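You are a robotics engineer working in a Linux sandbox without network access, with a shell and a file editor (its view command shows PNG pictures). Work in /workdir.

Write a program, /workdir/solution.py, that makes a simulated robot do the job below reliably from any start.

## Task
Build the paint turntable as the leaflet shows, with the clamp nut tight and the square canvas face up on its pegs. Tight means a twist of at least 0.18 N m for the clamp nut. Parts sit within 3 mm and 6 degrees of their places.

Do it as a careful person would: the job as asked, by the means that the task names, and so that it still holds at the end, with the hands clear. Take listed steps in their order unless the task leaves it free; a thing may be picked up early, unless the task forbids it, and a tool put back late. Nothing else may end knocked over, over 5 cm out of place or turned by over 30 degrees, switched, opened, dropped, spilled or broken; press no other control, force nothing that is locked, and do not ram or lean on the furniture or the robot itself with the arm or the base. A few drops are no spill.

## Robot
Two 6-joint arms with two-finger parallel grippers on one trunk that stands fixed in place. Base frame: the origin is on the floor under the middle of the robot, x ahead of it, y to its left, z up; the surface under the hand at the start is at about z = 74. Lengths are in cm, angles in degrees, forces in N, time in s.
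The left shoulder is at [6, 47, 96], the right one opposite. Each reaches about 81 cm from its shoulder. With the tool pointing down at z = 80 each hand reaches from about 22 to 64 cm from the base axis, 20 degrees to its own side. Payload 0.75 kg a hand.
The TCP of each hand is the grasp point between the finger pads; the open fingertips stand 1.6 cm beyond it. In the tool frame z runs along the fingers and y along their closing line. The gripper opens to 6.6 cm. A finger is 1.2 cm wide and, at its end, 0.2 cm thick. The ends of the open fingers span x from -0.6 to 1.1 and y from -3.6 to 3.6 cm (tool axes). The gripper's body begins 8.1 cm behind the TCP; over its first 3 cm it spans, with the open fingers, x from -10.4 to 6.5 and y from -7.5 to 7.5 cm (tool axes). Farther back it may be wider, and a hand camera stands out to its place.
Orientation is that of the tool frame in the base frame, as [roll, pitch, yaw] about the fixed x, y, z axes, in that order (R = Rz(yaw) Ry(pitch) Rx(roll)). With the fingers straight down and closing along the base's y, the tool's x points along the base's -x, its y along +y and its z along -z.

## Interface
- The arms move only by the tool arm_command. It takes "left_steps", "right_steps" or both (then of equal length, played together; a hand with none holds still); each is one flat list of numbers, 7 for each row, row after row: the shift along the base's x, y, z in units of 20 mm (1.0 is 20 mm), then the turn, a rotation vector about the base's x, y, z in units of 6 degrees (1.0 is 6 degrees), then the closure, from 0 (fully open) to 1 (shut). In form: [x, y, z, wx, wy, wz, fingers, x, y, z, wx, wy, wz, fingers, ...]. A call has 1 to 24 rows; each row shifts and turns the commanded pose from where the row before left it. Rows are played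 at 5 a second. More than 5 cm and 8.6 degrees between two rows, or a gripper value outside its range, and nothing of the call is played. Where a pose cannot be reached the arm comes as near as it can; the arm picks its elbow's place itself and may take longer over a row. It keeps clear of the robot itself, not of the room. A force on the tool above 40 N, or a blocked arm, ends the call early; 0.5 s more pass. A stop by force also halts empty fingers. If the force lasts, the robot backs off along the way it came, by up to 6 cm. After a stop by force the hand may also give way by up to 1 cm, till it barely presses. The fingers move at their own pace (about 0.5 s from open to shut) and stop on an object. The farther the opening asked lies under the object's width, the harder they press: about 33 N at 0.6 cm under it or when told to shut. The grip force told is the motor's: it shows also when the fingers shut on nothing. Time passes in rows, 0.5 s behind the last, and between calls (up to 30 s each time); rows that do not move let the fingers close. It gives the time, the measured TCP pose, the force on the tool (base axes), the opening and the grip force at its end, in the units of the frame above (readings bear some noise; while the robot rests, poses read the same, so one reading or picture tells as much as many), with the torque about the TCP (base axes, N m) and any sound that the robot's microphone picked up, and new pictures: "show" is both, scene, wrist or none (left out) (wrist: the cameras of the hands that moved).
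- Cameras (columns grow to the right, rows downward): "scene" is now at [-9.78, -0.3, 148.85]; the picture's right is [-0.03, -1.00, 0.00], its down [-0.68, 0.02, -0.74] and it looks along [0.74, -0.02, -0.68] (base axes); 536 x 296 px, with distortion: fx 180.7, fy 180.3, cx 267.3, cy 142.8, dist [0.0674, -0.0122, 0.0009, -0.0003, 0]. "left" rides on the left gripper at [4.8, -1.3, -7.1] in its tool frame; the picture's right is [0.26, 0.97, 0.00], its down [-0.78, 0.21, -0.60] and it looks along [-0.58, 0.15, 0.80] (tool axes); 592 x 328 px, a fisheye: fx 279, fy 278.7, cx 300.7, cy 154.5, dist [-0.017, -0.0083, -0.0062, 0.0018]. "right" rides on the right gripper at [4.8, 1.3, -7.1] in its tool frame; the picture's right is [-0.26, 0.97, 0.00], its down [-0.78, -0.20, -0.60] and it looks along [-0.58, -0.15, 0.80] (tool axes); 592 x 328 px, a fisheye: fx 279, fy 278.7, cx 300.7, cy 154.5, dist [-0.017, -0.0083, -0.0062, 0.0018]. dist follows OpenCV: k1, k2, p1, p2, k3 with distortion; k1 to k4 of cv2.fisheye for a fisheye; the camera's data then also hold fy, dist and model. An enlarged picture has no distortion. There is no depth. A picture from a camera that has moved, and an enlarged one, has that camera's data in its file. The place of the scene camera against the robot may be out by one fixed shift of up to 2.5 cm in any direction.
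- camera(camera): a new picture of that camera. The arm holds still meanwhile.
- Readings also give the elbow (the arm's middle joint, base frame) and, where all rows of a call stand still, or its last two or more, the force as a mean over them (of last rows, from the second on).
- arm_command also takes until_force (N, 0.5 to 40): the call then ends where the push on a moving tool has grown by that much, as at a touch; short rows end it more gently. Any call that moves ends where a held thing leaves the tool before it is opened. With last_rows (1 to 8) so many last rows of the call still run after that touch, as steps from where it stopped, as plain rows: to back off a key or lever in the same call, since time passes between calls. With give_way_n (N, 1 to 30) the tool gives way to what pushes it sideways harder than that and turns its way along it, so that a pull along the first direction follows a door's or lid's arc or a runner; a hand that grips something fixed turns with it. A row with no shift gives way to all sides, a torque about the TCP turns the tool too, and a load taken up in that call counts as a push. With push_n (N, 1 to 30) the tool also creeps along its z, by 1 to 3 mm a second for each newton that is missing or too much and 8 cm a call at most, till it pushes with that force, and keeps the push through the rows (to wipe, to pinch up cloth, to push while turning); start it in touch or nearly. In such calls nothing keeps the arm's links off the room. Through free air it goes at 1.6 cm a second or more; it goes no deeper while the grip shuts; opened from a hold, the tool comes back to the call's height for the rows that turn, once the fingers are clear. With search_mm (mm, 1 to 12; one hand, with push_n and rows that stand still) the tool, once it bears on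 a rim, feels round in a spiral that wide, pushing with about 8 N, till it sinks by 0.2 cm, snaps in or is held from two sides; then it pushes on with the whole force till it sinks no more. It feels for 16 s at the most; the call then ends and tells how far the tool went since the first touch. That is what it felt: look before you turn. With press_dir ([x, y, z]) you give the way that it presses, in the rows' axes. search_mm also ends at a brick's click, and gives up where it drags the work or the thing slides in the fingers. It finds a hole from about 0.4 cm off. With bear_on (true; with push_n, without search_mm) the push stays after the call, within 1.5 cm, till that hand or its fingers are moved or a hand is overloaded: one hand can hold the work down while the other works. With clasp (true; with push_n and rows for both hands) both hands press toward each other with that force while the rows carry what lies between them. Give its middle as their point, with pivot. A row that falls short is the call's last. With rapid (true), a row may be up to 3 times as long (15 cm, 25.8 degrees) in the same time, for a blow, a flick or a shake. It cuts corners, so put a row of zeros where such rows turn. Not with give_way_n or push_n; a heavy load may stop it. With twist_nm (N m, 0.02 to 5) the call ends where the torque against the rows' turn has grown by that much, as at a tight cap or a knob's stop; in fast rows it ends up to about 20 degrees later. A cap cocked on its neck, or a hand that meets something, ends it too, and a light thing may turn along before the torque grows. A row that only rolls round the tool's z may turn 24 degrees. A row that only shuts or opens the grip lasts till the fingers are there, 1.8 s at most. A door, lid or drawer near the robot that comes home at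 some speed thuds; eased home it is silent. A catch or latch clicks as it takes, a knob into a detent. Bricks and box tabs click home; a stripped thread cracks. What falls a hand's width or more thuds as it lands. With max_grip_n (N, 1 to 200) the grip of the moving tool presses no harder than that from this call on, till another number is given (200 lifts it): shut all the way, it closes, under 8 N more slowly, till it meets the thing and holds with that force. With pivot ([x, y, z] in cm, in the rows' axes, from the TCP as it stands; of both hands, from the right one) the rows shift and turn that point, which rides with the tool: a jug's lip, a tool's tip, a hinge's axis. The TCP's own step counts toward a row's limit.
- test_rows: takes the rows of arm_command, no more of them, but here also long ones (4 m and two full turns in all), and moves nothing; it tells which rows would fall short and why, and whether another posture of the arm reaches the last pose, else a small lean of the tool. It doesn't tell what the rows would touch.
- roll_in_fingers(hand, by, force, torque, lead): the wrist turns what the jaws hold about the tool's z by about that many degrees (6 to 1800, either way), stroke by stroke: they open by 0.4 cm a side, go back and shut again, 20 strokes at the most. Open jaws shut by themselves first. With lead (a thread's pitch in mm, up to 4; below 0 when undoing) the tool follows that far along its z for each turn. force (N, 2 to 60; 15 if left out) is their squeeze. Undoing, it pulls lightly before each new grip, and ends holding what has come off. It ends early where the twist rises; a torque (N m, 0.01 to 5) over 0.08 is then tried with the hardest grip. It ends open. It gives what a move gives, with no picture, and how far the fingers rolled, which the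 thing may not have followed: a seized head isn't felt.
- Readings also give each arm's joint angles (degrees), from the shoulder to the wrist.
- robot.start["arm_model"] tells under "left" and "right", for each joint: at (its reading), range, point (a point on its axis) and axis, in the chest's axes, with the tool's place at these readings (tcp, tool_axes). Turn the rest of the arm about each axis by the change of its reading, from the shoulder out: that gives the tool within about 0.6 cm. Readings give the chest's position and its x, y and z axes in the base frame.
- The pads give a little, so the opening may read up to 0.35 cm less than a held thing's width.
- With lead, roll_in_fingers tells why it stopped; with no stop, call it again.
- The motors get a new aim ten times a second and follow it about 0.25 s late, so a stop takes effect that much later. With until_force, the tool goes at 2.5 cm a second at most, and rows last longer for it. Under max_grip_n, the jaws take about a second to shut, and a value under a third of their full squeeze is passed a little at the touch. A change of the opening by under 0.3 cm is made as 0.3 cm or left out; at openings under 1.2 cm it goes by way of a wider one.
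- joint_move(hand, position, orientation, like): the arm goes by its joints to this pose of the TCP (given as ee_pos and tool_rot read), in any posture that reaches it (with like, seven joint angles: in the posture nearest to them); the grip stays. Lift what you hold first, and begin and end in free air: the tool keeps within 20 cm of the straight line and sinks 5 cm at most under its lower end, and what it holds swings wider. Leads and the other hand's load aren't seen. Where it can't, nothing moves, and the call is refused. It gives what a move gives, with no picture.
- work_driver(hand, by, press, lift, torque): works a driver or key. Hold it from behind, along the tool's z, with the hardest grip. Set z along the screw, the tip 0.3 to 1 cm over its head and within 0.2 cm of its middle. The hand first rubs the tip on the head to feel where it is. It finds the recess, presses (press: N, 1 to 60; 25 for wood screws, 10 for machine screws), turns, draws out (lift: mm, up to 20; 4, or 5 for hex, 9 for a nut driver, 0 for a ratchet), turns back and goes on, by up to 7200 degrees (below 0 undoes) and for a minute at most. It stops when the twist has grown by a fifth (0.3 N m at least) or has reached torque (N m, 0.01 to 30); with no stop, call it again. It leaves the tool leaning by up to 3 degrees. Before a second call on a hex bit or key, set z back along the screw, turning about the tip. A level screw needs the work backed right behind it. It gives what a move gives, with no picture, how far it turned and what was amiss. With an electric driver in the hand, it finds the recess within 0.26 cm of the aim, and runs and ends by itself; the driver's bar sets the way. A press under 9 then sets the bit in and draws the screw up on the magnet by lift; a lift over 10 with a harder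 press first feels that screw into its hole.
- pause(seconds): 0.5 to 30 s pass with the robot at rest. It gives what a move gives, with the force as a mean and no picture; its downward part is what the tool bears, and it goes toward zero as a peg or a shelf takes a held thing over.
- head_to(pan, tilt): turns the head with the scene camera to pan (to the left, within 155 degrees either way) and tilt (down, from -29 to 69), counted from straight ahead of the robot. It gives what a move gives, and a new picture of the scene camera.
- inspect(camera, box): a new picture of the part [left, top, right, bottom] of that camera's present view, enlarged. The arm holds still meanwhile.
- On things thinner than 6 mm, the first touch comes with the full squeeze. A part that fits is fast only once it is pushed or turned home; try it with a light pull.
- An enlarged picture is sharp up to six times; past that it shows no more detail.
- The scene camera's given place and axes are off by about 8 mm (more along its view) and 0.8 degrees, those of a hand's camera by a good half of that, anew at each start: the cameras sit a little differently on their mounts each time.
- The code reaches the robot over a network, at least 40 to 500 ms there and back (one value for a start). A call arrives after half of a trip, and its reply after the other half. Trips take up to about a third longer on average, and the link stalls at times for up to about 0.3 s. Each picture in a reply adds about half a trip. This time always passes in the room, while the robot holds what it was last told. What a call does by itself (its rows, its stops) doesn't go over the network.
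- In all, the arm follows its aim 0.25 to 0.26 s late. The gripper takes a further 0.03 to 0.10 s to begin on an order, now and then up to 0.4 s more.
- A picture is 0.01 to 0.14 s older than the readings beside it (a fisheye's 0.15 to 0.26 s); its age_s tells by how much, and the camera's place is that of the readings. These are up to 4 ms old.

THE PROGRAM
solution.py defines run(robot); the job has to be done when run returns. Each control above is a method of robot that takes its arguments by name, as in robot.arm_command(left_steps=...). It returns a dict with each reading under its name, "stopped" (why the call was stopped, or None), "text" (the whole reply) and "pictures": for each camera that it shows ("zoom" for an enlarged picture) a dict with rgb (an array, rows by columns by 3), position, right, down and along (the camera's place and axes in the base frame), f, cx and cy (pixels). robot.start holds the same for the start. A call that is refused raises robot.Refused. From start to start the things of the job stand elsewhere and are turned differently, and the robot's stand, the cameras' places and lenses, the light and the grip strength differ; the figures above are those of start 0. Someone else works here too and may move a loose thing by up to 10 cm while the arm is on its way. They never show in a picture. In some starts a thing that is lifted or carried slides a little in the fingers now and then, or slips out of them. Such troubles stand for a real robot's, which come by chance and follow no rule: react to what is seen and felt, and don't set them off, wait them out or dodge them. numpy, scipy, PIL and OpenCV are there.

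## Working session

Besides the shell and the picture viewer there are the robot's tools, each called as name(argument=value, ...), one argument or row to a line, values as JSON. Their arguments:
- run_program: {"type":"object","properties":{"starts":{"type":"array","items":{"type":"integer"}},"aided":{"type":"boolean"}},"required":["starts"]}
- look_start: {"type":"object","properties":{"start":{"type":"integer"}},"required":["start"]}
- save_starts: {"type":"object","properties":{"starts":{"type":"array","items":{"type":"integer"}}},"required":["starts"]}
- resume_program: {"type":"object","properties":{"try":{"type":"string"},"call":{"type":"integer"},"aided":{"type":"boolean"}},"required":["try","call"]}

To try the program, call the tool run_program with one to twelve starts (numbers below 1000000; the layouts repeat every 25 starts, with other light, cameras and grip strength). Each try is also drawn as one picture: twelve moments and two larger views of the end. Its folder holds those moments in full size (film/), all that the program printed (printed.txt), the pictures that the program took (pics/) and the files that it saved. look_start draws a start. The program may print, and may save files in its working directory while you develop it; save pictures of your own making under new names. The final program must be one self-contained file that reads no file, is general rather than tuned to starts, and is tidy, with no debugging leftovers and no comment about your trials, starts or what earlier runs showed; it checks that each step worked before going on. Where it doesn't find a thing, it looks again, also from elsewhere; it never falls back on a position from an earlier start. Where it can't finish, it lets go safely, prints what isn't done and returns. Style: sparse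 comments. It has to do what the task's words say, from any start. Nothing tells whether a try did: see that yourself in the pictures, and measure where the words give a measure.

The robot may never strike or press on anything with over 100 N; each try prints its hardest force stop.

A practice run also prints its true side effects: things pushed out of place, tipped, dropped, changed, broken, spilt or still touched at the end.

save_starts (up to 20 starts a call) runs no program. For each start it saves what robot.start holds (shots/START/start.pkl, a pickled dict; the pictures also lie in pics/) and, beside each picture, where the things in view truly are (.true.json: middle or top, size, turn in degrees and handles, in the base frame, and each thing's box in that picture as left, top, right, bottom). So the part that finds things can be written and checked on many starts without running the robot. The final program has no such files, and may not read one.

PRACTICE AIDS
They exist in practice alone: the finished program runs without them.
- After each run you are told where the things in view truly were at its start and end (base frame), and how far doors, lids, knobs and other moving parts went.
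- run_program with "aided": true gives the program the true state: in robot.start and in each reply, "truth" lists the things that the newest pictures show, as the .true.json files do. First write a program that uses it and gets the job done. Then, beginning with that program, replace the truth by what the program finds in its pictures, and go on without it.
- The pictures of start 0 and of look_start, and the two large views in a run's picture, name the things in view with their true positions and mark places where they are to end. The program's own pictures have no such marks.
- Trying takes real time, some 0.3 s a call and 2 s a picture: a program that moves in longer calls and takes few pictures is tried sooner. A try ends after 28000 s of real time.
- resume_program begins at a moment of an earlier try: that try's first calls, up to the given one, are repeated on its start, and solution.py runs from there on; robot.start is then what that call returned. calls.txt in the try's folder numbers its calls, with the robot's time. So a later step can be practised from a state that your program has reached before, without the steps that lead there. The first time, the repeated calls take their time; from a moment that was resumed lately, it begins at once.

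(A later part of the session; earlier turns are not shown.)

```bash
cd /workdir; cat src/a_geom.py src/b_solid.py src/c_models.py
```

```text
"""Builds the paint turntable. Lengths are in cm, angles in radians unless named otherwise."""
import copy
import itertools

import cv2
import numpy as np
from scipy.optimize import least_squares
from scipy.spatial import ConvexHull
from scipy.spatial.transform import Rotation

DEG = np.pi / 180
EX, EY, EZ = np.eye(3)
TABLE, BOARD = 74.0, 74.9


class Trouble(Exception):
    """A step did not work."""


# ---------------------------------------------------------------- rigid motions

def unit(v):
    v = np.asarray(v, float)
    return v / np.maximum(np.linalg.norm(v, axis=-1, keepdims=True), 1e-12)


def turn(vector):
    return cv2.Rodrigues(np.asarray(vector, float))[0]


def rotvec(R):
    return Rotation.from_matrix(R).as_rotvec()


def pose(p=(0, 0, 0), R=None):
    T = np.eye(4)
    T[:3, 3] = p
    if R is not None:
        T[:3, :3] = R
    return T


def inv(T):
    return pose(-T[:3, :3].T @ T[:3, 3], T[:3, :3].T)


def apply(T, points):
    return np.asarray(points, float) @ T[:3, :3].T + T[:3, 3]


def spin(angle):
    return pose(R=turn(EZ * angle))


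def shifted(T, d):
    return pose(T[:3, 3] + d, T[:3, :3])


def nudged(T, x):
    return pose(T[:3, 3] + x[:3], turn(x[3:]) @ T[:3, :3])


def offset(T, origin):
    """The shift and turn that lead from origin to T."""
    return np.r_[T[:3, 3] - origin[:3, 3], rotvec(T[:3, :3] @ origin[:3, :3].T)]


def play(pivot, T, sigma):
    """The covariance of T when it may shift along and turn about the axes of the pose `pivot` by sigma."""
    R = pivot[:3, :3]
    A = np.block([[R, np.cross(R.T, T[:3, 3] - pivot[:3, 3]).T], [0 * R, R]])
    return A @ np.diag(np.square(sigma)) @ A.T


def swing(a, b):
    """The shortest turn that lays direction a on direction b."""
    axis = np.cross(a, b)
    if np.linalg.norm(axis) < 1e-9:
        axis = np.cross(a, EX if abs(a[0]) < 0.9 else EY)
    return turn(unit(axis) * angle_between(a, b))


def angle_between(a, b):
    return np.arccos(np.clip(unit(a) @ unit(b), -1, 1))


def heading(v):
    return np.arctan2(v[1], v[0])


def flat(angle):
    return np.array([np.cos(angle), np.sin(angle), 0.0])


def wrap(angle, period=2 * np.pi):
    return (angle + period / 2) % period - period / 2


def level(T, z):
    return pose([T[0, 3], T[1, 3], z], turn(EZ * heading(T[:3, 0])))


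def tool_axes(yaw, lean):
    """Fingers down, then leaning by `lean` toward the heading `yaw`; the closing line stays level."""
    return turn(EZ * yaw) @ turn(EY * (np.pi - lean))


# ---------------------------------------------------------------- solids and their outlines

def segment(a, b, step):
    a, b = np.asarray(a, float), np.asarray(b, float)
    n = max(2, int(np.linalg.norm(b - a) / step))
    return np.c_[a + np.outer((np.arange(n) + 0.5) / n, b - a), np.tile(unit(b - a), (n, 1))]


def circle(centre, radius, step):
    n = max(12, int(2 * np.pi * radius / step))
    c, s = np.cos(np.arange(n) * 2 * np.pi / n), np.sin(np.arange(n) * 2 * np.pi / n)
    return np.c_[centre + radius * np.c_[c, s, 0 * c], -s, c, 0 * c]


def loop(corners, step):
    return np.vstack([segment(a, b, step) for a, b in zip(corners, np.roll(corners, 1, 0))])


def moved(T, edges):
    return np.c_[apply(T, edges[:, :3]), edges[:, 3:] @ T[:3, :3].T]


def slab(start, way, lo, hi):
    way = np.where(np.abs(way) < 1e-9, 1e-9, way)
    a, b = (lo - start) / way, (hi - start) / way
    return np.minimum(a, b), np.maximum(a, b)


class Block:
    def __init__(self, a, b):
        self.lo, self.hi = np.minimum(a, b).astype(float), np.maximum(a, b).astype(float)
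        self.corners = np.array(list(itertools.product(*zip(self.lo, self.hi))))

    def edges(self, eye, step):
        return np.vstack([segment(self.corners[i], self.corners[i | k], step)
                          for i in range(8) for k in (1, 2, 4) if not i & k])

    def hides(self, points, eye):
        near, far = slab(points, eye - points, self.lo + 0.01, self.hi - 0.01)
        return np.maximum(near.max(1), 0) < np.minimum(far.min(1), 1)

    def distance(self, points):
        d = np.maximum(self.lo - points, points - self.hi)
        return np.linalg.norm(np.maximum(d, 0), axis=1) + np.minimum(d.max(1), 0)


class Round:
    """An upright cylinder or cone."""

    def __init__(self, z0, z1, radius, top_radius=None):
        self.z, self.r = (z0, z1), (radius, top_radius or radius)
        self.corners = np.vstack([circle(EZ * z, r, 0.5)[:, :3] for z, r in zip(self.z, self.r)])

    def edges(self, eye, step):
        out = [circle(EZ * z, r, step) for z, r in zip(self.z, self.r)]
        here = self.r[0] + (self.r[1] - self.r[0]) * (eye[2] - self.z[0]) / (self.z[1] - self.z[0])
        if abs(here) < np.hypot(*eye[:2]):
            for side in (-1, 1):
                out_way = flat(heading(eye) + side * np.arccos(here / np.hypot(*eye[:2])))
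                out.append(segment(*[out_way * r + EZ * z for z, r in zip(self.z, self.r)], step))
        return np.vstack(out)

    def hides(self, points, eye):
        way = eye - points
        a = np.maximum((way[:, :2] ** 2).sum(1), 1e-9)
        b = (way[:, :2] * points[:, :2]).sum(1)
        disc = b * b - a * ((points[:, :2] ** 2).sum(1) - (min(self.r) - 0.01) ** 2)
        root = np.sqrt(np.maximum(disc, 0))
        near, far = slab(points[:, 2], way[:, 2], self.z[0] + 0.01, self.z[1] - 0.01)
        return np.maximum(np.maximum(near, (-b - root) / a), 0) < np.minimum(np.minimum(far, (root - b) / a), 1)

    def distance(self, points):
        d = np.c_[np.hypot(points[:, 0], points[:, 1]) - max(self.r),
                  np.maximum(self.z[0] - points[:, 2], points[:, 2] - self.z[1])]
        return np.linalg.norm(np.maximum(d, 0), axis=1) + np.minimum(d.max(1), 0)


class Hull:
    """A convex body; with `sharp` its creases count as outline, else only its silhouette."""

    def __init__(self, corners, sharp=False):
        self.corners, self.sharp = np.asarray(corners, float), sharp
        self.hull = ConvexHull(self.corners)

    def edges(self, eye, step):
        planes, beside = self.hull.equations, self.hull.neighbors
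        facing = planes @ np.r_[eye, 1] > 0
        crease = (planes[:, None, :3] * planes[beside, :3]).sum(2) < 0.99
        drawn = ~facing[beside] | (self.sharp & crease & (beside > np.arange(len(planes))[:, None]))
        return np.vstack([segment(*self.corners[np.delete(self.hull.simplices[i], k)], step)
                          for i, k in np.argwhere(drawn & facing[:, None])] + [np.zeros((0, 6))])

    def hides(self, points, eye):
        planes = self.hull.equations
        out, rate = points @ planes[:, :3].T + planes[:, 3] + 0.01, (eye - points) @ planes[:, :3].T
        at = -out / np.where(np.abs(rate) < 1e-9, 1e-9, rate)
        return np.where(rate < 0, at, 0).max(1).clip(0) < np.where(rate >= 0, at, 1).min(1).clip(None, 1)

    def distance(self, points):
        return (points @ self.hull.equations[:, :3].T + self.hull.equations[:, 3]).max(1)


class Solid:
    """Blocks and rounds that make one body, with further lines drawn on its faces."""

    def __init__(self, pieces, marks=(), step=0.15):
        self.pieces, self.marks, self.step = pieces, list(marks), step
        corners = np.vstack([p.corners for p in pieces])
        self.bounds = Block(corners.min(0), corners.max(0))

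    def edges(self, eye):
        found = np.vstack([p.edges(eye, self.step) for p in self.pieces] + self.marks)
        return found[~self.hides(found[:, :3], eye)]

    def hides(self, points, eye):
        hidden = self.bounds.hides(points, eye)
        if len(self.pieces) > 1 or not isinstance(self.pieces[0], Block):
            hidden[hidden] = np.any([p.hides(points[hidden], eye) for p in self.pieces], axis=0)
        return hidden

    def distance(self, points):
        found = self.bounds.distance(points)
        near = found < 2
        if near.any():
            found[near] = np.min([p.distance(points[near]) for p in self.pieces], axis=0)
        return found

    def cloud(self, step):
        return np.vstack([p.corners for p in self.pieces] + [p.edges(EZ, step)[:, :3] for p in self.pieces])


class Group:
    """Solids at given poses that are seen as one body."""

    def __init__(self, members):
        self.members = members

    def edges(self, eye):
        out = []
        for i, (solid, T) in enumerate(self.members):
            found = moved(T, solid.edges(apply(inv(T), eye)))
            out.append(found[~Group(self.members[:i] + self.members[i + 1:]).hides(found[:, :3], eye)])
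        return np.vstack(out)

    def hides(self, points, eye):
        hidden = np.zeros(len(points), bool)
        for solid, T in self.members:
            back = inv(T)
            hidden |= solid.hides(apply(back, points), apply(back, eye))
        return hidden

    def distance(self, points):
        return np.min([solid.distance(apply(inv(T), points)) for solid, T in self.members], axis=0)


# ---------------------------------------------------------------- the kit's parts and the gripper

PLATE, POST, BOSS, SPINDLE, SLOT = 1.2, 4.0, 1.8, 4.6, 12.8


def post_model():
    cheeks = [Hull([np.r_[(u, SLOT + side * v)[::way], z] for u in (9.8, 12.2)
                    for v, z in ((0.59, PLATE), (0.59, POST), (0.385, POST), (0.18, POST - 0.2), (0.18, PLATE))], True)
              for side in (-1, 1) for way in (-1, 1)]
    return Solid([Block((12.21, 12.21, PLATE), (13.39, 13.39, POST))] + cheeks, step=0.25)


def finger_corners(gap, side):
    blade = [(-0.306, 0, 1.7), (0.7, 0, 1.7), (-0.289, 0.181, 1.7), (0.683, 0.181, 1.7),
             (-2.342, 0.567, -4), (1.3, 0.567, -4), (1.825, 2.694, -4), (-1.5, 2.694, -4)]
    root = [(x, u, z) for x, z in ((1.5, -3.5), (2.1, -4.0), (2.2, -8), (-3.3, -8), (-2.3, -3.8)) for u in (0.5, 2.9)]
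    return [(np.array(piece) + [0, gap / 2 - 0.01, 0]) * [1, side, 1] for piece in (blade, root)]


class Fingers(Solid):
    """Both fingers in the tool's frame; only the blades' clean edges count as outline."""

    def __init__(self, gap):
        super().__init__([Hull(finger_corners(gap, side)[0]) for side in (-1, 1)], step=0.07)

    def edges(self, eye):
        found = super().edges(eye)
        return found[(found[:, 2] > -1.8) | ((found[:, 0] < 0) & (found[:, 2] > -3.9))]


PLATE_MODEL = Solid([Block((-14.47, -14.47, 0.3), (14.47, 14.47, PLATE - 0.03))], step=0.25)
SPINDLE_MODEL = Solid([Round(PLATE, BOSS, 2.2), Round(BOSS, 4.4, 0.6), Round(4.4, SPINDLE, 0.6, 0.46)], step=0.12)
POST_MODEL = post_model()
BASE = Group([(PLATE_MODEL, pose()), (SPINDLE_MODEL, pose())] + [(POST_MODEL, spin(k * np.pi / 2)) for k in range(4)])


FINE_STEP = 0.09
ARM_HALF, ARM_HEIGHT, PEG_HOLE, PIN, SHOULDER = 8.8, 1.2, 6.4, 1.05, 3.28
FLANGE, SQUARE, STUD = 2.3, 3.5, 5.3
WALL_HALF, WALL_HEIGHT, CANVAS_HALF, CANVAS_HEIGHT = 11.95, 11.0, 7.6, 1.66


def square(half, z):
    return loop([(half, half, z), (half, -half, z), (-half, -half, z), (-half, half, z)], FINE_STEP)


def ring_model(height, radius, bore):
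    return Solid([Round(0, height, radius)], [circle(EZ * z, bore, FINE_STEP) for z in (0, height)], FINE_STEP)


def arm_model(z0, z1):
    ends = [Block((side * 1.24, -1.2, 0), (side * ARM_HALF, 1.2, ARM_HEIGHT - 0.02)) for side in (-1, 1)]
    holes = [circle([x, 0, z], 0.416, FINE_STEP) for x in (-PEG_HOLE, PEG_HOLE) for z in (0, ARM_HEIGHT - 0.02)]
    return Solid(ends + [Block((-1.24, -1.2, z0), (1.24, 1.2, z1))], holes + [square(0.63, z0), square(0.63, z1)], 0.2)


BEARING_MODEL, WASHER_MODEL, NUT_MODEL = ring_model(1.0, 1.6, 0.74), ring_model(0.45, 1.4, 0.46), ring_model(1.3, 1.54, 0.425)
HUB_MODEL = Solid([Round(0, 1.8, 1.58), Round(1.8, FLANGE, 2.4), Block((-0.6, -0.6, FLANGE), (0.6, 0.6, SQUARE)),
                   Round(SQUARE, STUD, 0.38)], step=FINE_STEP)
PEG_MODEL = Solid([Round(0, PIN, 0.38), Round(PIN, SHOULDER, 1.16), Round(SHOULDER, 3.76, 0.4), Round(3.76, 4.3, 0.4, 0.15)],
                  step=FINE_STEP)
YELLOW_MODEL, BLUE_MODEL = arm_model(0, 0.575), arm_model(0.605, ARM_HEIGHT - 0.02)
WALL_MODEL = Solid([Block((-WALL_HALF, -0.15, 0), (WALL_HALF, 0.15, WALL_HEIGHT))], step=0.3)
CANVAS_MODEL = Solid([Block((-CANVAS_HALF, -CANVAS_HALF, 0), (CANVAS_HALF, CANVAS_HALF, CANVAS_HEIGHT))],
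                     [square(5.2, 0)[::3]], 0.3)
BOARD_MODEL = Solid([Block((-17, -44, TABLE - BOARD), (17, 44, 0))], step=0.6)
LEAFLET_MODEL = Solid([Hull([(x, y, z) for x, z in ((0, 0), (14.4, 26.3), (14.4, 0)) for y in (-21.5, 21.5)])], step=0.7)
PLATFORM_MODEL = Solid([Block((-25, -61, 70), (17.8, 61, 83.4))])
TABLE_MODEL = Solid([Block((18, -150, 0), (150, 150, TABLE))])
SIDE_WALL_MODEL = Solid([Block((-150, -150, -50), (150, -59, 150))])
HOLDER_MODEL = Solid([Round(0, 1.2, 1.25)])
RACKED_WALLS = [pose([0, -17.9 - 4.5 * k, 0]) for k in range(4)]
RACKED_CANVAS = pose([0, -38.43, CANVAS_HALF], turn(-EX * np.pi / 2))
STATION = Group([(BASE, pose()), (BOARD_MODEL, pose()), (CANVAS_MODEL, RACKED_CANVAS)] + [(WALL_MODEL, T) for T in RACKED_WALLS])
COARSE_STATION = Group([(Solid(PLATE_MODEL.pieces, step=0.6), pose()), (BOARD_MODEL, pose()), (Solid(SPINDLE_MODEL.pieces, step=0.4), pose())]
                       + [(Solid([Block((9.8, 12.2, PLATE), (13.4, 13.4, POST)), Block((12.2, 9.8, PLATE), (13.4, 12.2, POST))], step=0.6),
                           spin(k * np.pi / 2)) for k in range(4)]
                       + [(Solid(WALL_MODEL.pieces, step=1.5), T) for T in RACKED_WALLS])


def ramp(value, zero, one):
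    return np.clip((value - zero) / (one - zero), 0, 1)


# Colours go by log ratios: red to green, blue to green, and brightness to that of the wood.
COLOURS = {
    "yellow": lambda r, b, light: ramp(b, -0.42, -0.6) * ramp(r, -0.03, 0.05) * ramp(r, 0.55, 0.4),
    "blue": lambda r, b, light: ramp(r, -0.1, -0.22) * ramp(b, 0.14, 0.26),
    "red": lambda r, b, light: ramp(r, 0.3, 0.48) * ramp(b, -0.36, -0.2) * ramp(b, 0.3, 0.15),
    "dark": lambda r, b, light: ramp(r - b + 0.25 * (light + 0.6).clip(-1, 0), 0.34, 0.18) * ramp(r, -0.16, -0.07) * ramp(light, -0.15, -0.45),
    "metal": lambda r, b, light: ramp(r - b, 0.27, 0.13) * ramp(r, -0.15, -0.07) * (0.5 + 0.5 * ramp(light, -0.7, -0.3)),
}


PAD = np.array([(x, 0, z) for z in np.linspace(0.3, 1.7, 15) for x in np.linspace(0.36 * z - 0.91, 0.88 - 0.105 * z, 9)])


def grasp(lean, low, high, floor, along=0.0):
    """A tool pose in a part's frame: the pads bear between the heights low and high, the tips stay above floor."""
    R = tool_axes(0, lean * DEG)
    pad = PAD @ R.T
    z = max(floor - pad[:, 2].min(), (low + high) / 2 - pad[:, 2].mean())
    bearing = pad[np.abs(z + pad[:, 2] - (low + high) / 2) < (high - low) / 2]
    return pose([along - bearing[:, 0].mean(), 0, z], R)


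class Kind:
    """A sort of part. Its origin is the middle of its underside as built in.

    It looks the same after 1/`fold` of a turn (0: after any), lies still at the tilts `rests`,
    and is held across `width` by any of `grasps`.
    """

    def __init__(self, name, solid, width, grasps, colour=None, fold=0, rests=(0,), count=1):
        self.name, self.solid, self.width, self.grasps = name, solid, width, grasps
        self.colour, self.fold, self.count = colour, fold, count
        self.middle = (solid.bounds.lo + solid.bounds.hi) / 2
        self.radius = solid.bounds.hi[0]
        self.long = self.radius > 5
        self.cloud = solid.cloud(0.8)
        self.turns = [spin(a) for a in np.linspace(0, 2 * np.pi, fold or 24, endpoint=False)]
        headings = np.arange(0, 180, 5) if self.long else np.arange(0, 360, 20)
        self.rests = [turn(EZ * a * DEG) @ turn(EX * tilt * DEG) for tilt in rests for a in (headings if tilt or self.long else [0])]

    def nearest(self, goal, T):
        """Of the poses that look like goal, the one closest to T."""
        if not self.fold:
            return pose(goal[:3, 3], swing(T[:3, 2], goal[:3, 2]) @ T[:3, :3])
        return min((goal @ S for S in self.turns), key=lambda G: np.linalg.norm(offset(G, T)[3:]))


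LEANS = range(-30, 51, 8)
ARM_GRASPS = [grasp(lean, 0, ARM_HEIGHT, 0.18, along) for lean in LEANS for along in (-4.5, -2.9, 2.9, 4.5)]
EDGE_GRASPS = [pose(CANVAS_HEIGHT / 2 * EZ, turn(EX * side * np.pi / 2)) @ grasp(lean, 5.6, 7.2, 0, along)
               for lean in range(-40, 41, 10) for along in (-2, 0, 2) for side in (-1, 1)]
BEARING = Kind("thrust bearing", BEARING_MODEL, 3.2, [grasp(lean, 0, 1.0, 0.18) for lean in LEANS], "yellow")
HUB = Kind("hub", HUB_MODEL, 4.8, [grasp(lean, 1.8, FLANGE, 0.5) for lean in range(-62, 71, 8)], "metal", rests=(0, 65.5, 124))
YELLOW = Kind("yellow arm", YELLOW_MODEL, 2.4, ARM_GRASPS, "yellow", 2)
BLUE = Kind("blue arm", BLUE_MODEL, 2.4, ARM_GRASPS, "blue", 2)
WASHER = Kind("washer", WASHER_MODEL, 2.8, [grasp(lean, 0, 0.45, 0.06) for lean in LEANS], "dark")
NUT = Kind("clamp nut", NUT_MODEL, 3.08, [grasp(lean, 0, 1.3, 0.25) for lean in LEANS], "red")
PEG = Kind("peg", PEG_MODEL, 2.32, [grasp(lean, 1.4, SHOULDER, 1.4) for lean in range(-22, 100, 8)], "dark", rests=(0, 90), count=4)
CANVAS = Kind("canvas", CANVAS_MODEL, CANVAS_HEIGHT, EDGE_GRASPS, fold=4)
WALL = Kind("wall", WALL_MODEL, 0.3, [grasp(lean, 8.6, 10.4, 0, along) for lean in range(-20, 61, 10)
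                                      for along in (-9, -6, -3, 0, 3, 6, 9)], fold=2, count=4)
LOOSE = (BEARING, HUB, YELLOW, BLUE, WASHER, NUT, PEG)


class Thing:
    def __init__(self, kind, T, score=1.0):
        self.kind, self.T, self.score = kind, T, score

    @property
    def middle(self):
        return apply(self.T, self.kind.middle)
```

```bash
cd /workdir; cat src/d_vision.py src/d_wfind.py src/e_arm.py
```

```text
# ---------------------------------------------------------------- pictures and outline fitting

class View:
    """A picture; T is the camera's pose as far as it is known, `blind` marks pixels not to be used."""

    def __init__(self, picture):
        self.rgb = np.asarray(picture["rgb"])
        tone = np.float32(255) * (self.rgb.astype(np.float32) / 255) ** np.float32(0.7)
        self.tone = cv2.GaussianBlur(tone, (0, 0), 0.8)
        axes = np.array([picture["right"], picture["down"], picture["along"]], float).T
        self.T = pose(picture["position"], turn(rotvec(axes)))
        self.f = np.array([picture["f"], picture.get("fy", picture["f"])], float)
        self.centre = np.array([picture["cx"], picture["cy"]], float)
        self.model, self.dist = picture.get("model"), picture.get("dist")
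        self.height, self.width = self.rgb.shape[:2]
        self.maps, self.body = {}, None
        self.blind = np.zeros((self.height, self.width), np.uint8)
        if self.model == "fisheye":
            self.centre -= 0.5
            v, u = np.mgrid[:self.height, :self.width]
            self.blind[np.hypot(u - self.width / 2, v - self.height / 2) > 0.48 * self.width] = 1

    def project(self, P):
        """Pixels of points given in the camera's axes."""
        if self.model == "fisheye":
            r = np.maximum(np.hypot(P[..., 0], P[..., 1]), 1e-9)
            t = np.minimum(np.arctan2(r, P[..., 2]), 1.35)
            k, s = self.dist, t * t
            xy = P[..., :2] * (t * (1 + s * (k[0] + s * (k[1] + s * (k[2] + s * k[3])))) / r)[..., None]
        else:
            xy = P[..., :2] / np.maximum(P[..., 2:], 1e-3)
            if self.model:
                s = np.minimum((xy ** 2).sum(-1, keepdims=True), 3.5)
                xy = xy * (1 + s * (self.dist[0] + s * self.dist[1]))
        return self.centre + self.f * xy

    def pixels(self, points):
        return self.project(apply(inv(self.T), points))

    def usable(self, uv, margin=2):
        inside = ((uv >= margin) & (uv <= [self.width - 1 - margin, self.height - 1 - margin])).all(-1)
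        at = np.where(inside[..., None], np.rint(uv), 0).astype(int)
        return inside & (self.blind[at[..., 1], at[..., 0]] == 0)

    def sample(self, image, uv):
        uv = uv.astype(np.float32)
        return cv2.remap(image, uv[..., 0], uv[..., 1], cv2.INTER_LINEAR, borderMode=cv2.BORDER_REPLICATE)


class Trace:
    """A body's outline laid over a picture, with the picture's edges found across it."""

    def __init__(self, view, body, T, reach, screen=None):
        eye = view.T[:3, 3]
        edges = body.edges(apply(inv(T), eye))
        world = moved(T, edges)
        self.all = len(edges)
        uv = view.pixels(world[:, :3])
        keep = view.usable(uv) & ((world[:, :3] - eye) @ view.T[:3, 2] > 1)
        if screen is not None:
            keep &= ~screen.hides(world[:, :3], eye)
        self.view, self.local, world, self.uv = view, edges[keep, :3], world[keep], uv[keep]
        along = unit(view.pixels(world[:, :3] + 0.01 * world[:, 3:]) - self.uv)
        self.normal = along[:, ::-1] * [1, -1]
        self.shift, self.strength = np.zeros((2, len(along), 4))
        if len(along):
            self.find_edges(along, reach)

    def find_edges(self, along, reach):
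        ticks = np.arange(-reach - 2, reach + 3)
        line = self.uv[:, None] + self.normal[:, None] * ticks[:, None]
        colour = sum(self.view.sample(self.view.tone, line + k * along[:, None]) for k in (-1.5, 0, 1.5)) / 3
        slope = np.linalg.norm(colour[:, 2:] - colour[:, :-2], axis=2) / 2
        a, b, c = slope[:, :-2], slope[:, 1:-1], slope[:, 2:]
        peak = np.where((b > a) & (b >= c) & self.view.usable(line[:, 2:-2], 0), b, 0)
        where = ticks[2:-2] + 0.5 * (a - c) / np.minimum(a - 2 * b + c, -1e-6)
        best = np.argsort(-peak, axis=1)[:, :4]
        self.shift = np.take_along_axis(where, best, 1)
        peak = np.maximum(np.take_along_axis(peak, best, 1) - 1.0, 0)
        self.strength = peak ** 2 / (peak ** 2 + 9.0)

    def across(self, T):
        return ((self.view.pixels(apply(T, self.local)) - self.uv) * self.normal).sum(1)

    def misses(self, T, spread):
        """For each point the distance to its likeliest edge, and how well that edge matches."""
        gap = self.shift - self.across(T)[:, None]
        match = self.strength * np.exp(-0.5 * (gap / spread) ** 2)
        best = match.argmax(1)[:, None]
        return np.take_along_axis(gap, best, 1)[:, 0], np.take_along_axis(match, best, 1)[:, 0]

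    def slopes(self, T):
        now = self.across(T)
        return np.array([self.across(nudged(T, x)) - now for x in np.eye(6) * 1e-4]).T * 1e4


class Fit:
    """The pose T at which a body's outline best matches the pictures, held near `prior` by `sigma`."""

    def __init__(self, views, body, start, sigma, reaches=(10, 4), prior=None, screen=None):
        self.T, self.score, self.count, self.seen = start, 0.0, 0, 0.0
        prior = start if prior is None else prior
        sigma = np.asarray(sigma, float)
        held = np.diag(1 / sigma ** 2) if sigma.ndim == 1 else np.linalg.inv(sigma)
        self.cov = np.linalg.inv(held)
        for reach in reaches:
            traces = [Trace(view, view.body or body, self.T, reach, screen) for view in views]
            whole = sum(t.all for t in traces)
            traces = [t for t in traces if len(t.uv)]
            if sum(len(t.uv) for t in traces) < 12:
                self.score, self.count = 0.0, 0
                return
            J = np.vstack([t.slopes(self.T) for t in traces])
            for spread in np.maximum(reach * np.array([0.6, 0.5, 0.4, 0.3, 0.25, 0.2]), 0.8):
                miss, match = np.hstack([t.misses(self.T, spread) for t in traces])
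                weight = match / (2 * spread) ** 2
                normal = J.T @ (J * weight[:, None]) + held
                self.T = nudged(self.T, np.linalg.solve(normal, J.T @ (weight * miss) - held @ offset(self.T, prior)))
        self.cov = np.linalg.inv(normal)
        match = np.hstack([t.misses(self.T, 1.0)[1] for t in traces])
        self.score, self.count, self.seen = match.mean(), len(match), len(match) / whole


def edge_maps(view, slack):
    """For eight directions, how clearly an edge runs across that direction near each pixel."""
    if slack not in view.maps:
        gx, gy = (cv2.Sobel(view.tone, cv2.CV_32F, a, 1 - a, ksize=3) / 8 for a in (1, 0))
        xx, xy, yy = (cv2.blur((a * b).sum(2), (3, 3)) for a, b in ((gx, gx), (gx, gy), (gy, gy)))
        disc = cv2.getStructuringElement(cv2.MORPH_ELLIPSE, (2 * slack + 1,) * 2)
        maps = []
        for k in range(8):
            c, s = np.float32(np.cos(k * np.pi / 4)), np.float32(np.sin(k * np.pi / 4))
            aligned = np.maximum((xx - yy) * c + 2 * xy * s - 0.6 * (xx + yy), 0) * 2.5
            clear = aligned / (aligned + 25)
            maps.append(0.7 * cv2.dilate(clear, disc) + 0.3 * cv2.blur(clear, (slack + 1 | 1,) * 2))
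        view.maps[slack] = np.where(view.blind, 0.25, np.array(maps))
    return view.maps[slack]


def search(view, body, poses, shifts, slack, keep=3, screen=None):
    """The best few of `poses` moved by any of `shifts`, by how much of the outline falls on edges."""
    maps, eye, found = edge_maps(view, slack), view.T[:3, 3], []
    for T in poses:
        world = moved(T, body.edges(apply(inv(T), eye)))
        if screen is not None:
            world = world[~screen.hides(world[:, :3], eye)]
        world = world[::len(world) // 150 + 1]
        if not len(world):
            continue
        along = view.pixels(world[:, :3] + 0.01 * world[:, 3:]) - view.pixels(world[:, :3])
        bins = np.rint(np.arctan2(-along[:, 0], along[:, 1]) / (np.pi / 8)).astype(int) % 8
        uv = np.rint(view.pixels(world[None, :, :3] + shifts[:, None])).astype(int)
        at = np.clip(uv, 0, [view.width - 1, view.height - 1])
        score = np.where((at == uv).all(2), maps[bins, at[..., 1], at[..., 0]], 0.2).mean(1)
        for _ in range(keep):
            best = score.argmax()
            found.append((score[best], shifted(T, shifts[best])))
            score[np.abs(uv[:, ::8] - uv[best, ::8]).mean((1, 2)) < slack] = 0
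    return [T for _, T in sorted(found, key=lambda item: -item[0])[:keep]]


def lattice(step, *halves):
    return np.array(list(itertools.product(*[step * np.arange(-int(h / step), int(h / step) + 1) for h in halves])))


# ---------------------------------------------------------------- finding loose parts

class Ground:
    """The table, the board on it and the base's plate."""

    def __init__(self, board):
        self.board = self.base = board

    def height(self, points):
        on_board = (np.abs(apply(inv(self.board), points)[..., :2]) < BOARD_MODEL.bounds.hi[:2]).all(-1)
        on_plate = (np.abs(apply(inv(self.base), points)[..., :2]) < PLATE_MODEL.bounds.hi[:2]).all(-1)
        return np.where(on_plate, BOARD + PLATE, np.where(on_board, BOARD, TABLE))

    def dropped(self, kind, T):
        points = apply(T, kind.cloud)
        return shifted(T, EZ * (self.height(points) - points[:, 2]).max())

    def slopes(self, place):
        """The tilts that a step in the ground may give a thing lying near it."""
        ways = circle(0 * EZ, 1.0, 0.2)[:, :3]
        downhill = -(self.height(place + 2.4 * ways) - BOARD) @ ways
        if np.linalg.norm(downhill) < 0.1:
            return [np.eye(3)]
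        return [turn(np.cross(EZ, unit(downhill)) * a * DEG) for a in (0, 18, 36)]


def bluest_square(view):
    """Roughly where the base stands: its plate is bluer than the wood round it."""
    x, y = np.meshgrid(np.arange(15, 95, 0.5), np.arange(-50, 45, 0.5), indexing="ij")
    top = view.sample(view.rgb, view.pixels(np.stack([x, y, np.full_like(x, BOARD + PLATE)], -1))).astype(np.float32) + 8
    blue = np.log(top[..., 2] / top[..., 0]).clip(-0.3, 0.2)
    best = (2 * cv2.blur(blue, (58, 58)) - 1.5 * cv2.blur(blue, (72, 72))).argmax()
    return pose([x.flat[best], y.flat[best], BOARD])


class Plan:
    """A picture laid flat on the level of the loose parts."""

    def __init__(self, view, centre, halves, ground, screen, step=0.12):
        self.view, self.ground, self.screen, self.step, self.level = view, ground, screen, step, BOARD + 1.3
        self.origin = np.r_[np.asarray(centre)[:2] - halves, self.level]
        x, y = np.meshgrid(*[np.arange(0, 2 * h, step) for h in halves], indexing="ij")
        points = self.origin + np.stack([x, y, 0 * x], -1)
        uv = view.pixels(points)
        self.known = view.usable(uv) & ((points - view.T[:3, 3]) @ view.T[:3, 2] > 1)
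        self.known[self.known] = ~screen.hides(points[self.known], view.T[:3, 3])
        logs = np.log(cv2.GaussianBlur(view.rgb.astype(np.float32), (0, 0), 0.7) + 6)
        wood = (np.abs(logs[..., 0] - logs[..., 2] - 0.42) < 0.25) & (view.blind == 0)
        bright = np.median(logs[..., 1][wood]) if wood.mean() > 0.03 else np.median(logs[..., 1]) + 0.5
        r, g, b = np.moveaxis(view.sample(logs, uv), -1, 0)
        self.colour = r - g, b - g, g - bright

    def cells(self, points):
        eye = self.view.T[:3, 3]
        return ((eye + (points - eye) * (self.level - eye[2]) / (points[:, 2:] - eye[2])) - self.origin)[:, :2] / self.step

    def at(self, cell, z):
        eye = self.view.T[:3, 3]
        return eye + (self.origin + np.r_[cell, 0] * self.step - eye) * (z - eye[2]) / (self.level - eye[2])

    def match(self, share, kind, T, scope):
        """Shifts a part's silhouette to where its colour fills it and is missing round it."""
        outlines = [self.cells(apply(T, piece.corners)) for piece in kind.solid.pieces]
        lo = np.floor(np.vstack(outlines).min(0)).astype(int) - 5
        size = np.ceil(np.vstack(outlines).max(0)).astype(int) + 5 - lo
        inside = np.zeros(size, np.uint8)
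        for outline in outlines:
            cv2.fillConvexPoly(inside, cv2.convexHull(np.rint((outline - lo)[:, ::-1] * 8).astype(np.int32)), 1, shift=3)
        rim = cv2.dilate(inside, cv2.getStructuringElement(cv2.MORPH_ELLIPSE, (9, 9))) - inside
        n = int(scope / self.step)
        patch = cv2.warpAffine(share, np.float32([[1, 0, n - lo[1]], [0, 1, n - lo[0]]]), tuple(int(k) for k in size[::-1] + 2 * n),
                               flags=cv2.INTER_NEAREST, borderValue=0.3)
        score = cv2.matchTemplate(patch, (inside / inside.sum() - rim / rim.sum()).astype(np.float32), cv2.TM_CCORR)
        middle = apply(T, kind.middle)
        cell = self.cells(middle[None])[0] + np.unravel_index(score.argmax(), score.shape) - n
        return score.max(), shifted(T, self.at(cell, middle[2]) - middle)

    def stand(self, kind, cell, R):
        """The pose of a part that rests on the ground and has its middle in line with a cell."""
        T = pose(self.at(cell, self.level) - R @ kind.middle, R)
        for _ in range(2):
            T = pose(self.at(cell, apply(self.ground.dropped(kind, T), kind.middle)[2]) - R @ kind.middle, R)
        return T

    def find(self, kind, most=8):
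        share = np.where(self.known, COLOURS[kind.colour](*self.colour), 0.3).astype(np.float32)
        width = (3.5 if kind.long else 0.55 * kind.radius) / self.step
        blob = cv2.GaussianBlur(share * self.known, (0, 0), width) - 0.7 * cv2.GaussianBlur(share * self.known, (0, 0), 2.5 * width)
        peaks = np.argwhere((blob == cv2.dilate(blob, np.ones((15, 15)))) & (blob > (0.03 if kind.long else 0.12)))
        found = []
        for cell in sorted(peaks, key=lambda cell: -blob[tuple(cell)])[:most]:
            slopes = [np.eye(3)] if kind.long else self.ground.slopes(self.at(cell, self.level))
            tried = [self.match(share, kind, self.stand(kind, cell, S @ R), 4 if kind.long else 1.2)
                     for R in kind.rests for S in slopes]
            best = sorted(tried, key=lambda item: -item[0])[:2 if kind.long else 6]
            fits = [self.refine(share, kind, T) for score, T in best + tried[:1] if score > max(0.22, best[0][0] - 0.25)]
            found += sorted(fits, key=lambda thing: -thing.score)[:1]
        return [thing for thing in found if thing.score > 0.18]

    def refine(self, share, kind, T):
        T = self.stand(kind, self.cells(apply(T, kind.middle)[None])[0], T[:3, :3])
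        scale = self.view.f[0] / np.linalg.norm(T[:3, 3] - self.view.T[:3, 3])
        reach = int(np.clip(0.35 * scale, 3, 12))
        fit = Fit([self.view], kind.solid, T, [0.5, 0.5, 0.2, 0.1, 0.1, 0.2], (reach, 3), screen=self.screen)
        odd = min(angle_between(fit.T[:3, 2], R[:, 2]) for R in kind.rests) > 12 * DEG
        likely = 1.0 if fit.T[2, 2] > 0.98 else 0.8 if odd else 0.88
        return Thing(kind, fit.T, likely * fit.score * self.match(share, kind, fit.T, 0)[0])


def sort_out(found, wanted):
    """The best of the findings that neither overlap nor exceed the kit's count."""
    kept = []
    for thing in sorted(found, key=lambda thing: -thing.score):
        free = all(a.kind.solid.distance(apply(inv(a.T), b.middle[None]))[0] > 0.8
                   for other in kept for a, b in ((thing, other), (other, thing)))
        if free and sum(other.kind is thing.kind for other in kept) < wanted(thing.kind):
            kept.append(thing)
    return kept


# ---------------------------------------------------------------- the arms

UPPER, FOREARM, HAND = np.array([5.955, 0, 30.0]), 30.0, 19.98
JOINT_LOW, JOINT_HIGH = np.array([[-170, -100, 15, -168, -100, -168], [170, 68, 170, 168, 120, 168]]) * DEG
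OPENING = 6.6
FINE = (1, 1, 0.3, 3, 3, 3)


def about_y(a):
    return np.array([[np.cos(a), 0, np.sin(a)], [0, 1, 0], [-np.sin(a), 0, np.cos(a)]])


def about_z(a):
    return np.array([[np.cos(a), -np.sin(a), 0], [np.sin(a), np.cos(a), 0], [0, 0, 1]])


def forward(shoulder, q):
    upper = about_z(q[0]) @ about_y(q[1])
    fore = upper @ about_y(q[2])
    tool = fore @ about_z(q[3]) @ about_y(q[4]) @ about_z(q[5])
    return pose(shoulder + upper @ UPPER + fore[:, 2] * FOREARM + tool[:, 2] * HAND, tool)


def inverse(shoulder, T):
    wrist = T[:3, 3] - T[:3, 2] * HAND - shoulder
    upper, kink = np.linalg.norm(UPPER), np.arctan2(UPPER[0], UPPER[2])
    bend = np.arccos(np.clip((wrist @ wrist - upper ** 2 - FOREARM ** 2) / (2 * upper * FOREARM), -1, 1))
    lift = (np.arctan2(np.hypot(*wrist[:2]), wrist[2]) - kink
            - np.arctan2(FOREARM * np.sin(bend), upper + FOREARM * np.cos(bend)))
    M = (about_z(heading(wrist)) @ about_y(lift + bend + kink)).T @ T[:3, :3]
    roll, pitch, twist = np.arctan2(M[1, 2], M[0, 2]), np.arccos(np.clip(M[2, 2], -1, 1)), np.arctan2(M[2, 1], -M[2, 0])
    return np.array([heading(wrist), lift, bend + kink, roll, pitch, twist])


def jacobian(shoulder, q, point=(0, 0, 0)):
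    """How a point of the tool shifts and how the tool turns with each joint."""
    now = forward(shoulder, q) @ pose(point)
    return np.array([offset(forward(shoulder, q + d) @ pose(point), now) for d in np.eye(6) * 1e-5]).T * 1e5


def elbow(shoulder, q):
    return shoulder + about_z(q[0]) @ about_y(q[1]) @ UPPER


def between(A, B, step=3.0, turn_step=6 * DEG):
    """Poses along the straight way from A to B, without A."""
    way = offset(B, A)
    n = int(max(np.linalg.norm(way[:3]) / step, np.linalg.norm(way[3:]) / turn_step)) + 1
    return [nudged(A, way * k / n) for k in range(1, n + 1)]


class Friction:
    """Learns by how much each joint's command has to lead it.

    The state holds each joint's sag, its friction band, and a shift of the commanded pose as a whole.
    """

    def __init__(self):
        self.state = np.r_[np.array([0, -0.4, -0.2, 0, 0, 0, 0.22, 0.75, 0.35, 0.2, 0.25, 0.22]) * DEG, 0, 0, 0]
        self.cov = np.diag(np.r_[np.array([0.1, 0.5, 0.4, 0.2, 0.3, 0.2] + [0.05, 0.15, 0.1, 0.05, 0.05, 0.05]) * DEG,
                                 0.4, 0.4, 0.4] ** 2)

    def lead(self, way):
        return self.state[:6] + self.state[6:12] * way

    def loosen(self, travel, shift=0.0):
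        sag = (0.01 * DEG + 0.01 * travel) * np.array([0.3, 1, 1, 0.7, 1, 0.5])
        self.cov += np.diag(np.r_[sag, 0.3 * sag, [shift] * 3] ** 2)

    def learn(self, way, surplus, J):
        """`surplus` tells how far each joint fell short of its goal."""
        rows = np.c_[np.eye(6), np.diag(way), np.linalg.solve(J.T @ J + 1e-3 * np.eye(6), J[:3].T)][way != 0]
        gain = self.cov @ rows.T @ np.linalg.inv(rows @ self.cov @ rows.T + np.eye(len(rows)) * (0.06 * DEG) ** 2)
        self.state = self.state + gain @ surplus[way != 0]
        self.cov = self.cov - gain @ rows @ self.cov
        self.state[6:12] = np.clip(self.state[6:12], 0.08 * DEG, 1.4 * DEG)


class Arm:
    """One arm, moved in true poses: `zero` holds what its joint readings lack of the truth."""

    def __init__(self, robot, name):
        self.robot, self.name, self.side = robot, name, 1 if name == "left" else -1
        self.shoulder = np.array([6.0, 47 * self.side, robot.start["chest position"][2]])
        self.zero, self.friction = np.zeros(6), Friction()
        self.closure, self.squeeze = 0.0, 200
        self.take(robot.start)
        self.aim = self.led(self.read, 0)
        if np.linalg.norm(offset(self.told, pose(R=tool_axes(0, 0)))[3:]) < 2.5 * DEG:
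            self.aim[:3, :3] = tool_axes(0, 0)

    def take(self, reply):
        """Blends the rounded readings into one set of joint angles."""
        told = {key[len(self.name) + 1:]: value for key, value in reply.items() if key.startswith(self.name + "_")}
        self.told = pose(told["ee_pos"], Rotation.from_euler("xyz", told["tool_rot"], degrees=True).as_matrix())
        q = np.delete(told["joint angles"], 2) * DEG * np.where([1, 0, 0, 1, 0, 1], -self.side, 1)
        weight = np.repeat([1 / 0.012, 1 / (0.05 * DEG)], 3)
        J = jacobian(self.shoulder, q) * weight[:, None]
        miss = offset(self.told, forward(self.shoulder, q)) * weight
        self.read = q + np.linalg.solve(J.T @ J + np.eye(6) / (0.03 * DEG) ** 2, J.T @ miss)
        self.gap, self.grip_force, self.reply = told["finger_gap"], told["gripper_force"], reply

    @property
    def T(self):
        return forward(self.shoulder, self.read + self.zero)

    def joints(self, T):
        return inverse(self.shoulder, T) - self.zero

    def strain(self, q):
        """0 for an easy posture, over 1 for one that is out of reach."""
        room = np.minimum(q - JOINT_LOW, JOINT_HIGH - q)
        return max(ramp(q[2], 55 * DEG, 31 * DEG) ** 2 * 1.01, ramp(room.min(), 20 * DEG, 5 * DEG) * 1.01,
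                   ramp(q[4], 35 * DEG, 14 * DEG) * 1.01)

    def led(self, q, way):
        """The commanded pose that brings the joints to q when they come the given way."""
        return shifted(forward(self.shoulder, q + self.friction.lead(way)), self.friction.state[12:])

    def play(self, aims, **options):
        """Sends the commanded pose through `aims`."""
        poses = [self.aim]
        for aim in aims:
            poses += between(poses[-1], aim, 4.8, 8.4 * DEG)
        rows = [np.r_[offset(b, a) / ([2] * 3 + [6 * DEG] * 3), self.closure] for a, b in zip(poses, poses[1:])]
        for k in range(0, len(rows), 24):
            steps = [float(v) for v in np.concatenate(rows[k:k + 24])]
            self.take(self.robot.arm_command(**{self.name + "_steps": steps}, max_grip_n=self.squeeze, **options))
            if self.reply["stopped"]:
                self.aim = self.led(self.read, 0)
                self.friction.loosen(60 * DEG, 0.6)
                raise Trouble(f"the {self.name} arm was stopped: {self.reply['stopped']}")
        self.aim = poses[-1]

    def follow(self, path, free=True):
        """Moves through joint angles, leading each joint by its friction, and eases off at the end."""
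        start, aims, way = self.read, [], np.zeros(6)
        for q, last in zip(path, [start] + path):
            way = np.where(np.abs(q - last) > 0.02 * DEG, np.sign(q - last), way)
            aims.append(self.led(q, way))
        self.play(aims + aims[-1:] * 2 + [self.led(path[-1], 0)])
        if free:
            self.friction.loosen(np.abs(path[-1] - start).max())
            self.friction.learn(way, path[-1] - self.read, jacobian(self.shoulder, self.read))

    def go(self, *stops, step=3.0, free=True):
        poses = [self.T]
        for T in stops:
            poses += between(poses[-1], T, step)
        path = [self.joints(T) for T in poses[1:]]
        if (np.array(path) < JOINT_LOW + 3 * DEG).any() or (np.array(path) > JOINT_HIGH).any():
            raise Trouble(f"the {self.name} arm cannot reach that far")
        self.follow(path, free)

    def error(self, T, point, weight):
        return offset(T @ pose(point), self.T @ pose(point)) * weight

    def inch(self, T, point=(0, 0, 0), weight=FINE, free=True):
        """A small move with those joints that gain more than their stick-slip spoils."""
        J = jacobian(self.shoulder, self.read + self.zero, point) * np.array(weight)[:, None]
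        error, options = self.error(T, point, weight), []
        for used in itertools.product((0, 1), repeat=6):
            K = J * used
            step = np.linalg.solve(K.T @ K + 1e-2 * np.eye(6), K.T @ error)
            options.append((((K @ step - error) ** 2).sum() + (K ** 2).sum() * (0.07 * DEG) ** 2, step))
        self.follow([self.read + min(options, key=lambda item: item[0])[1]], free)

    def settle(self, T, within=0.06, point=(0, 0, 0), weight=FINE, tries=7, free=True):
        for _ in range(tries):
            miss = np.linalg.norm(self.error(T, point, weight))
            if miss < within:
                return True
            self.go(T, free=free) if miss > 0.5 else self.inch(T, point, weight, free)
        return False

    def fingers(self, gap, squeeze=200):
        self.closure, self.squeeze = float(np.clip(1 - gap / OPENING, 0, 1)), squeeze
        self.play([self.aim] * 3)

    def rest(self, seconds=0.5):
        self.take(self.robot.pause(seconds=seconds))
```

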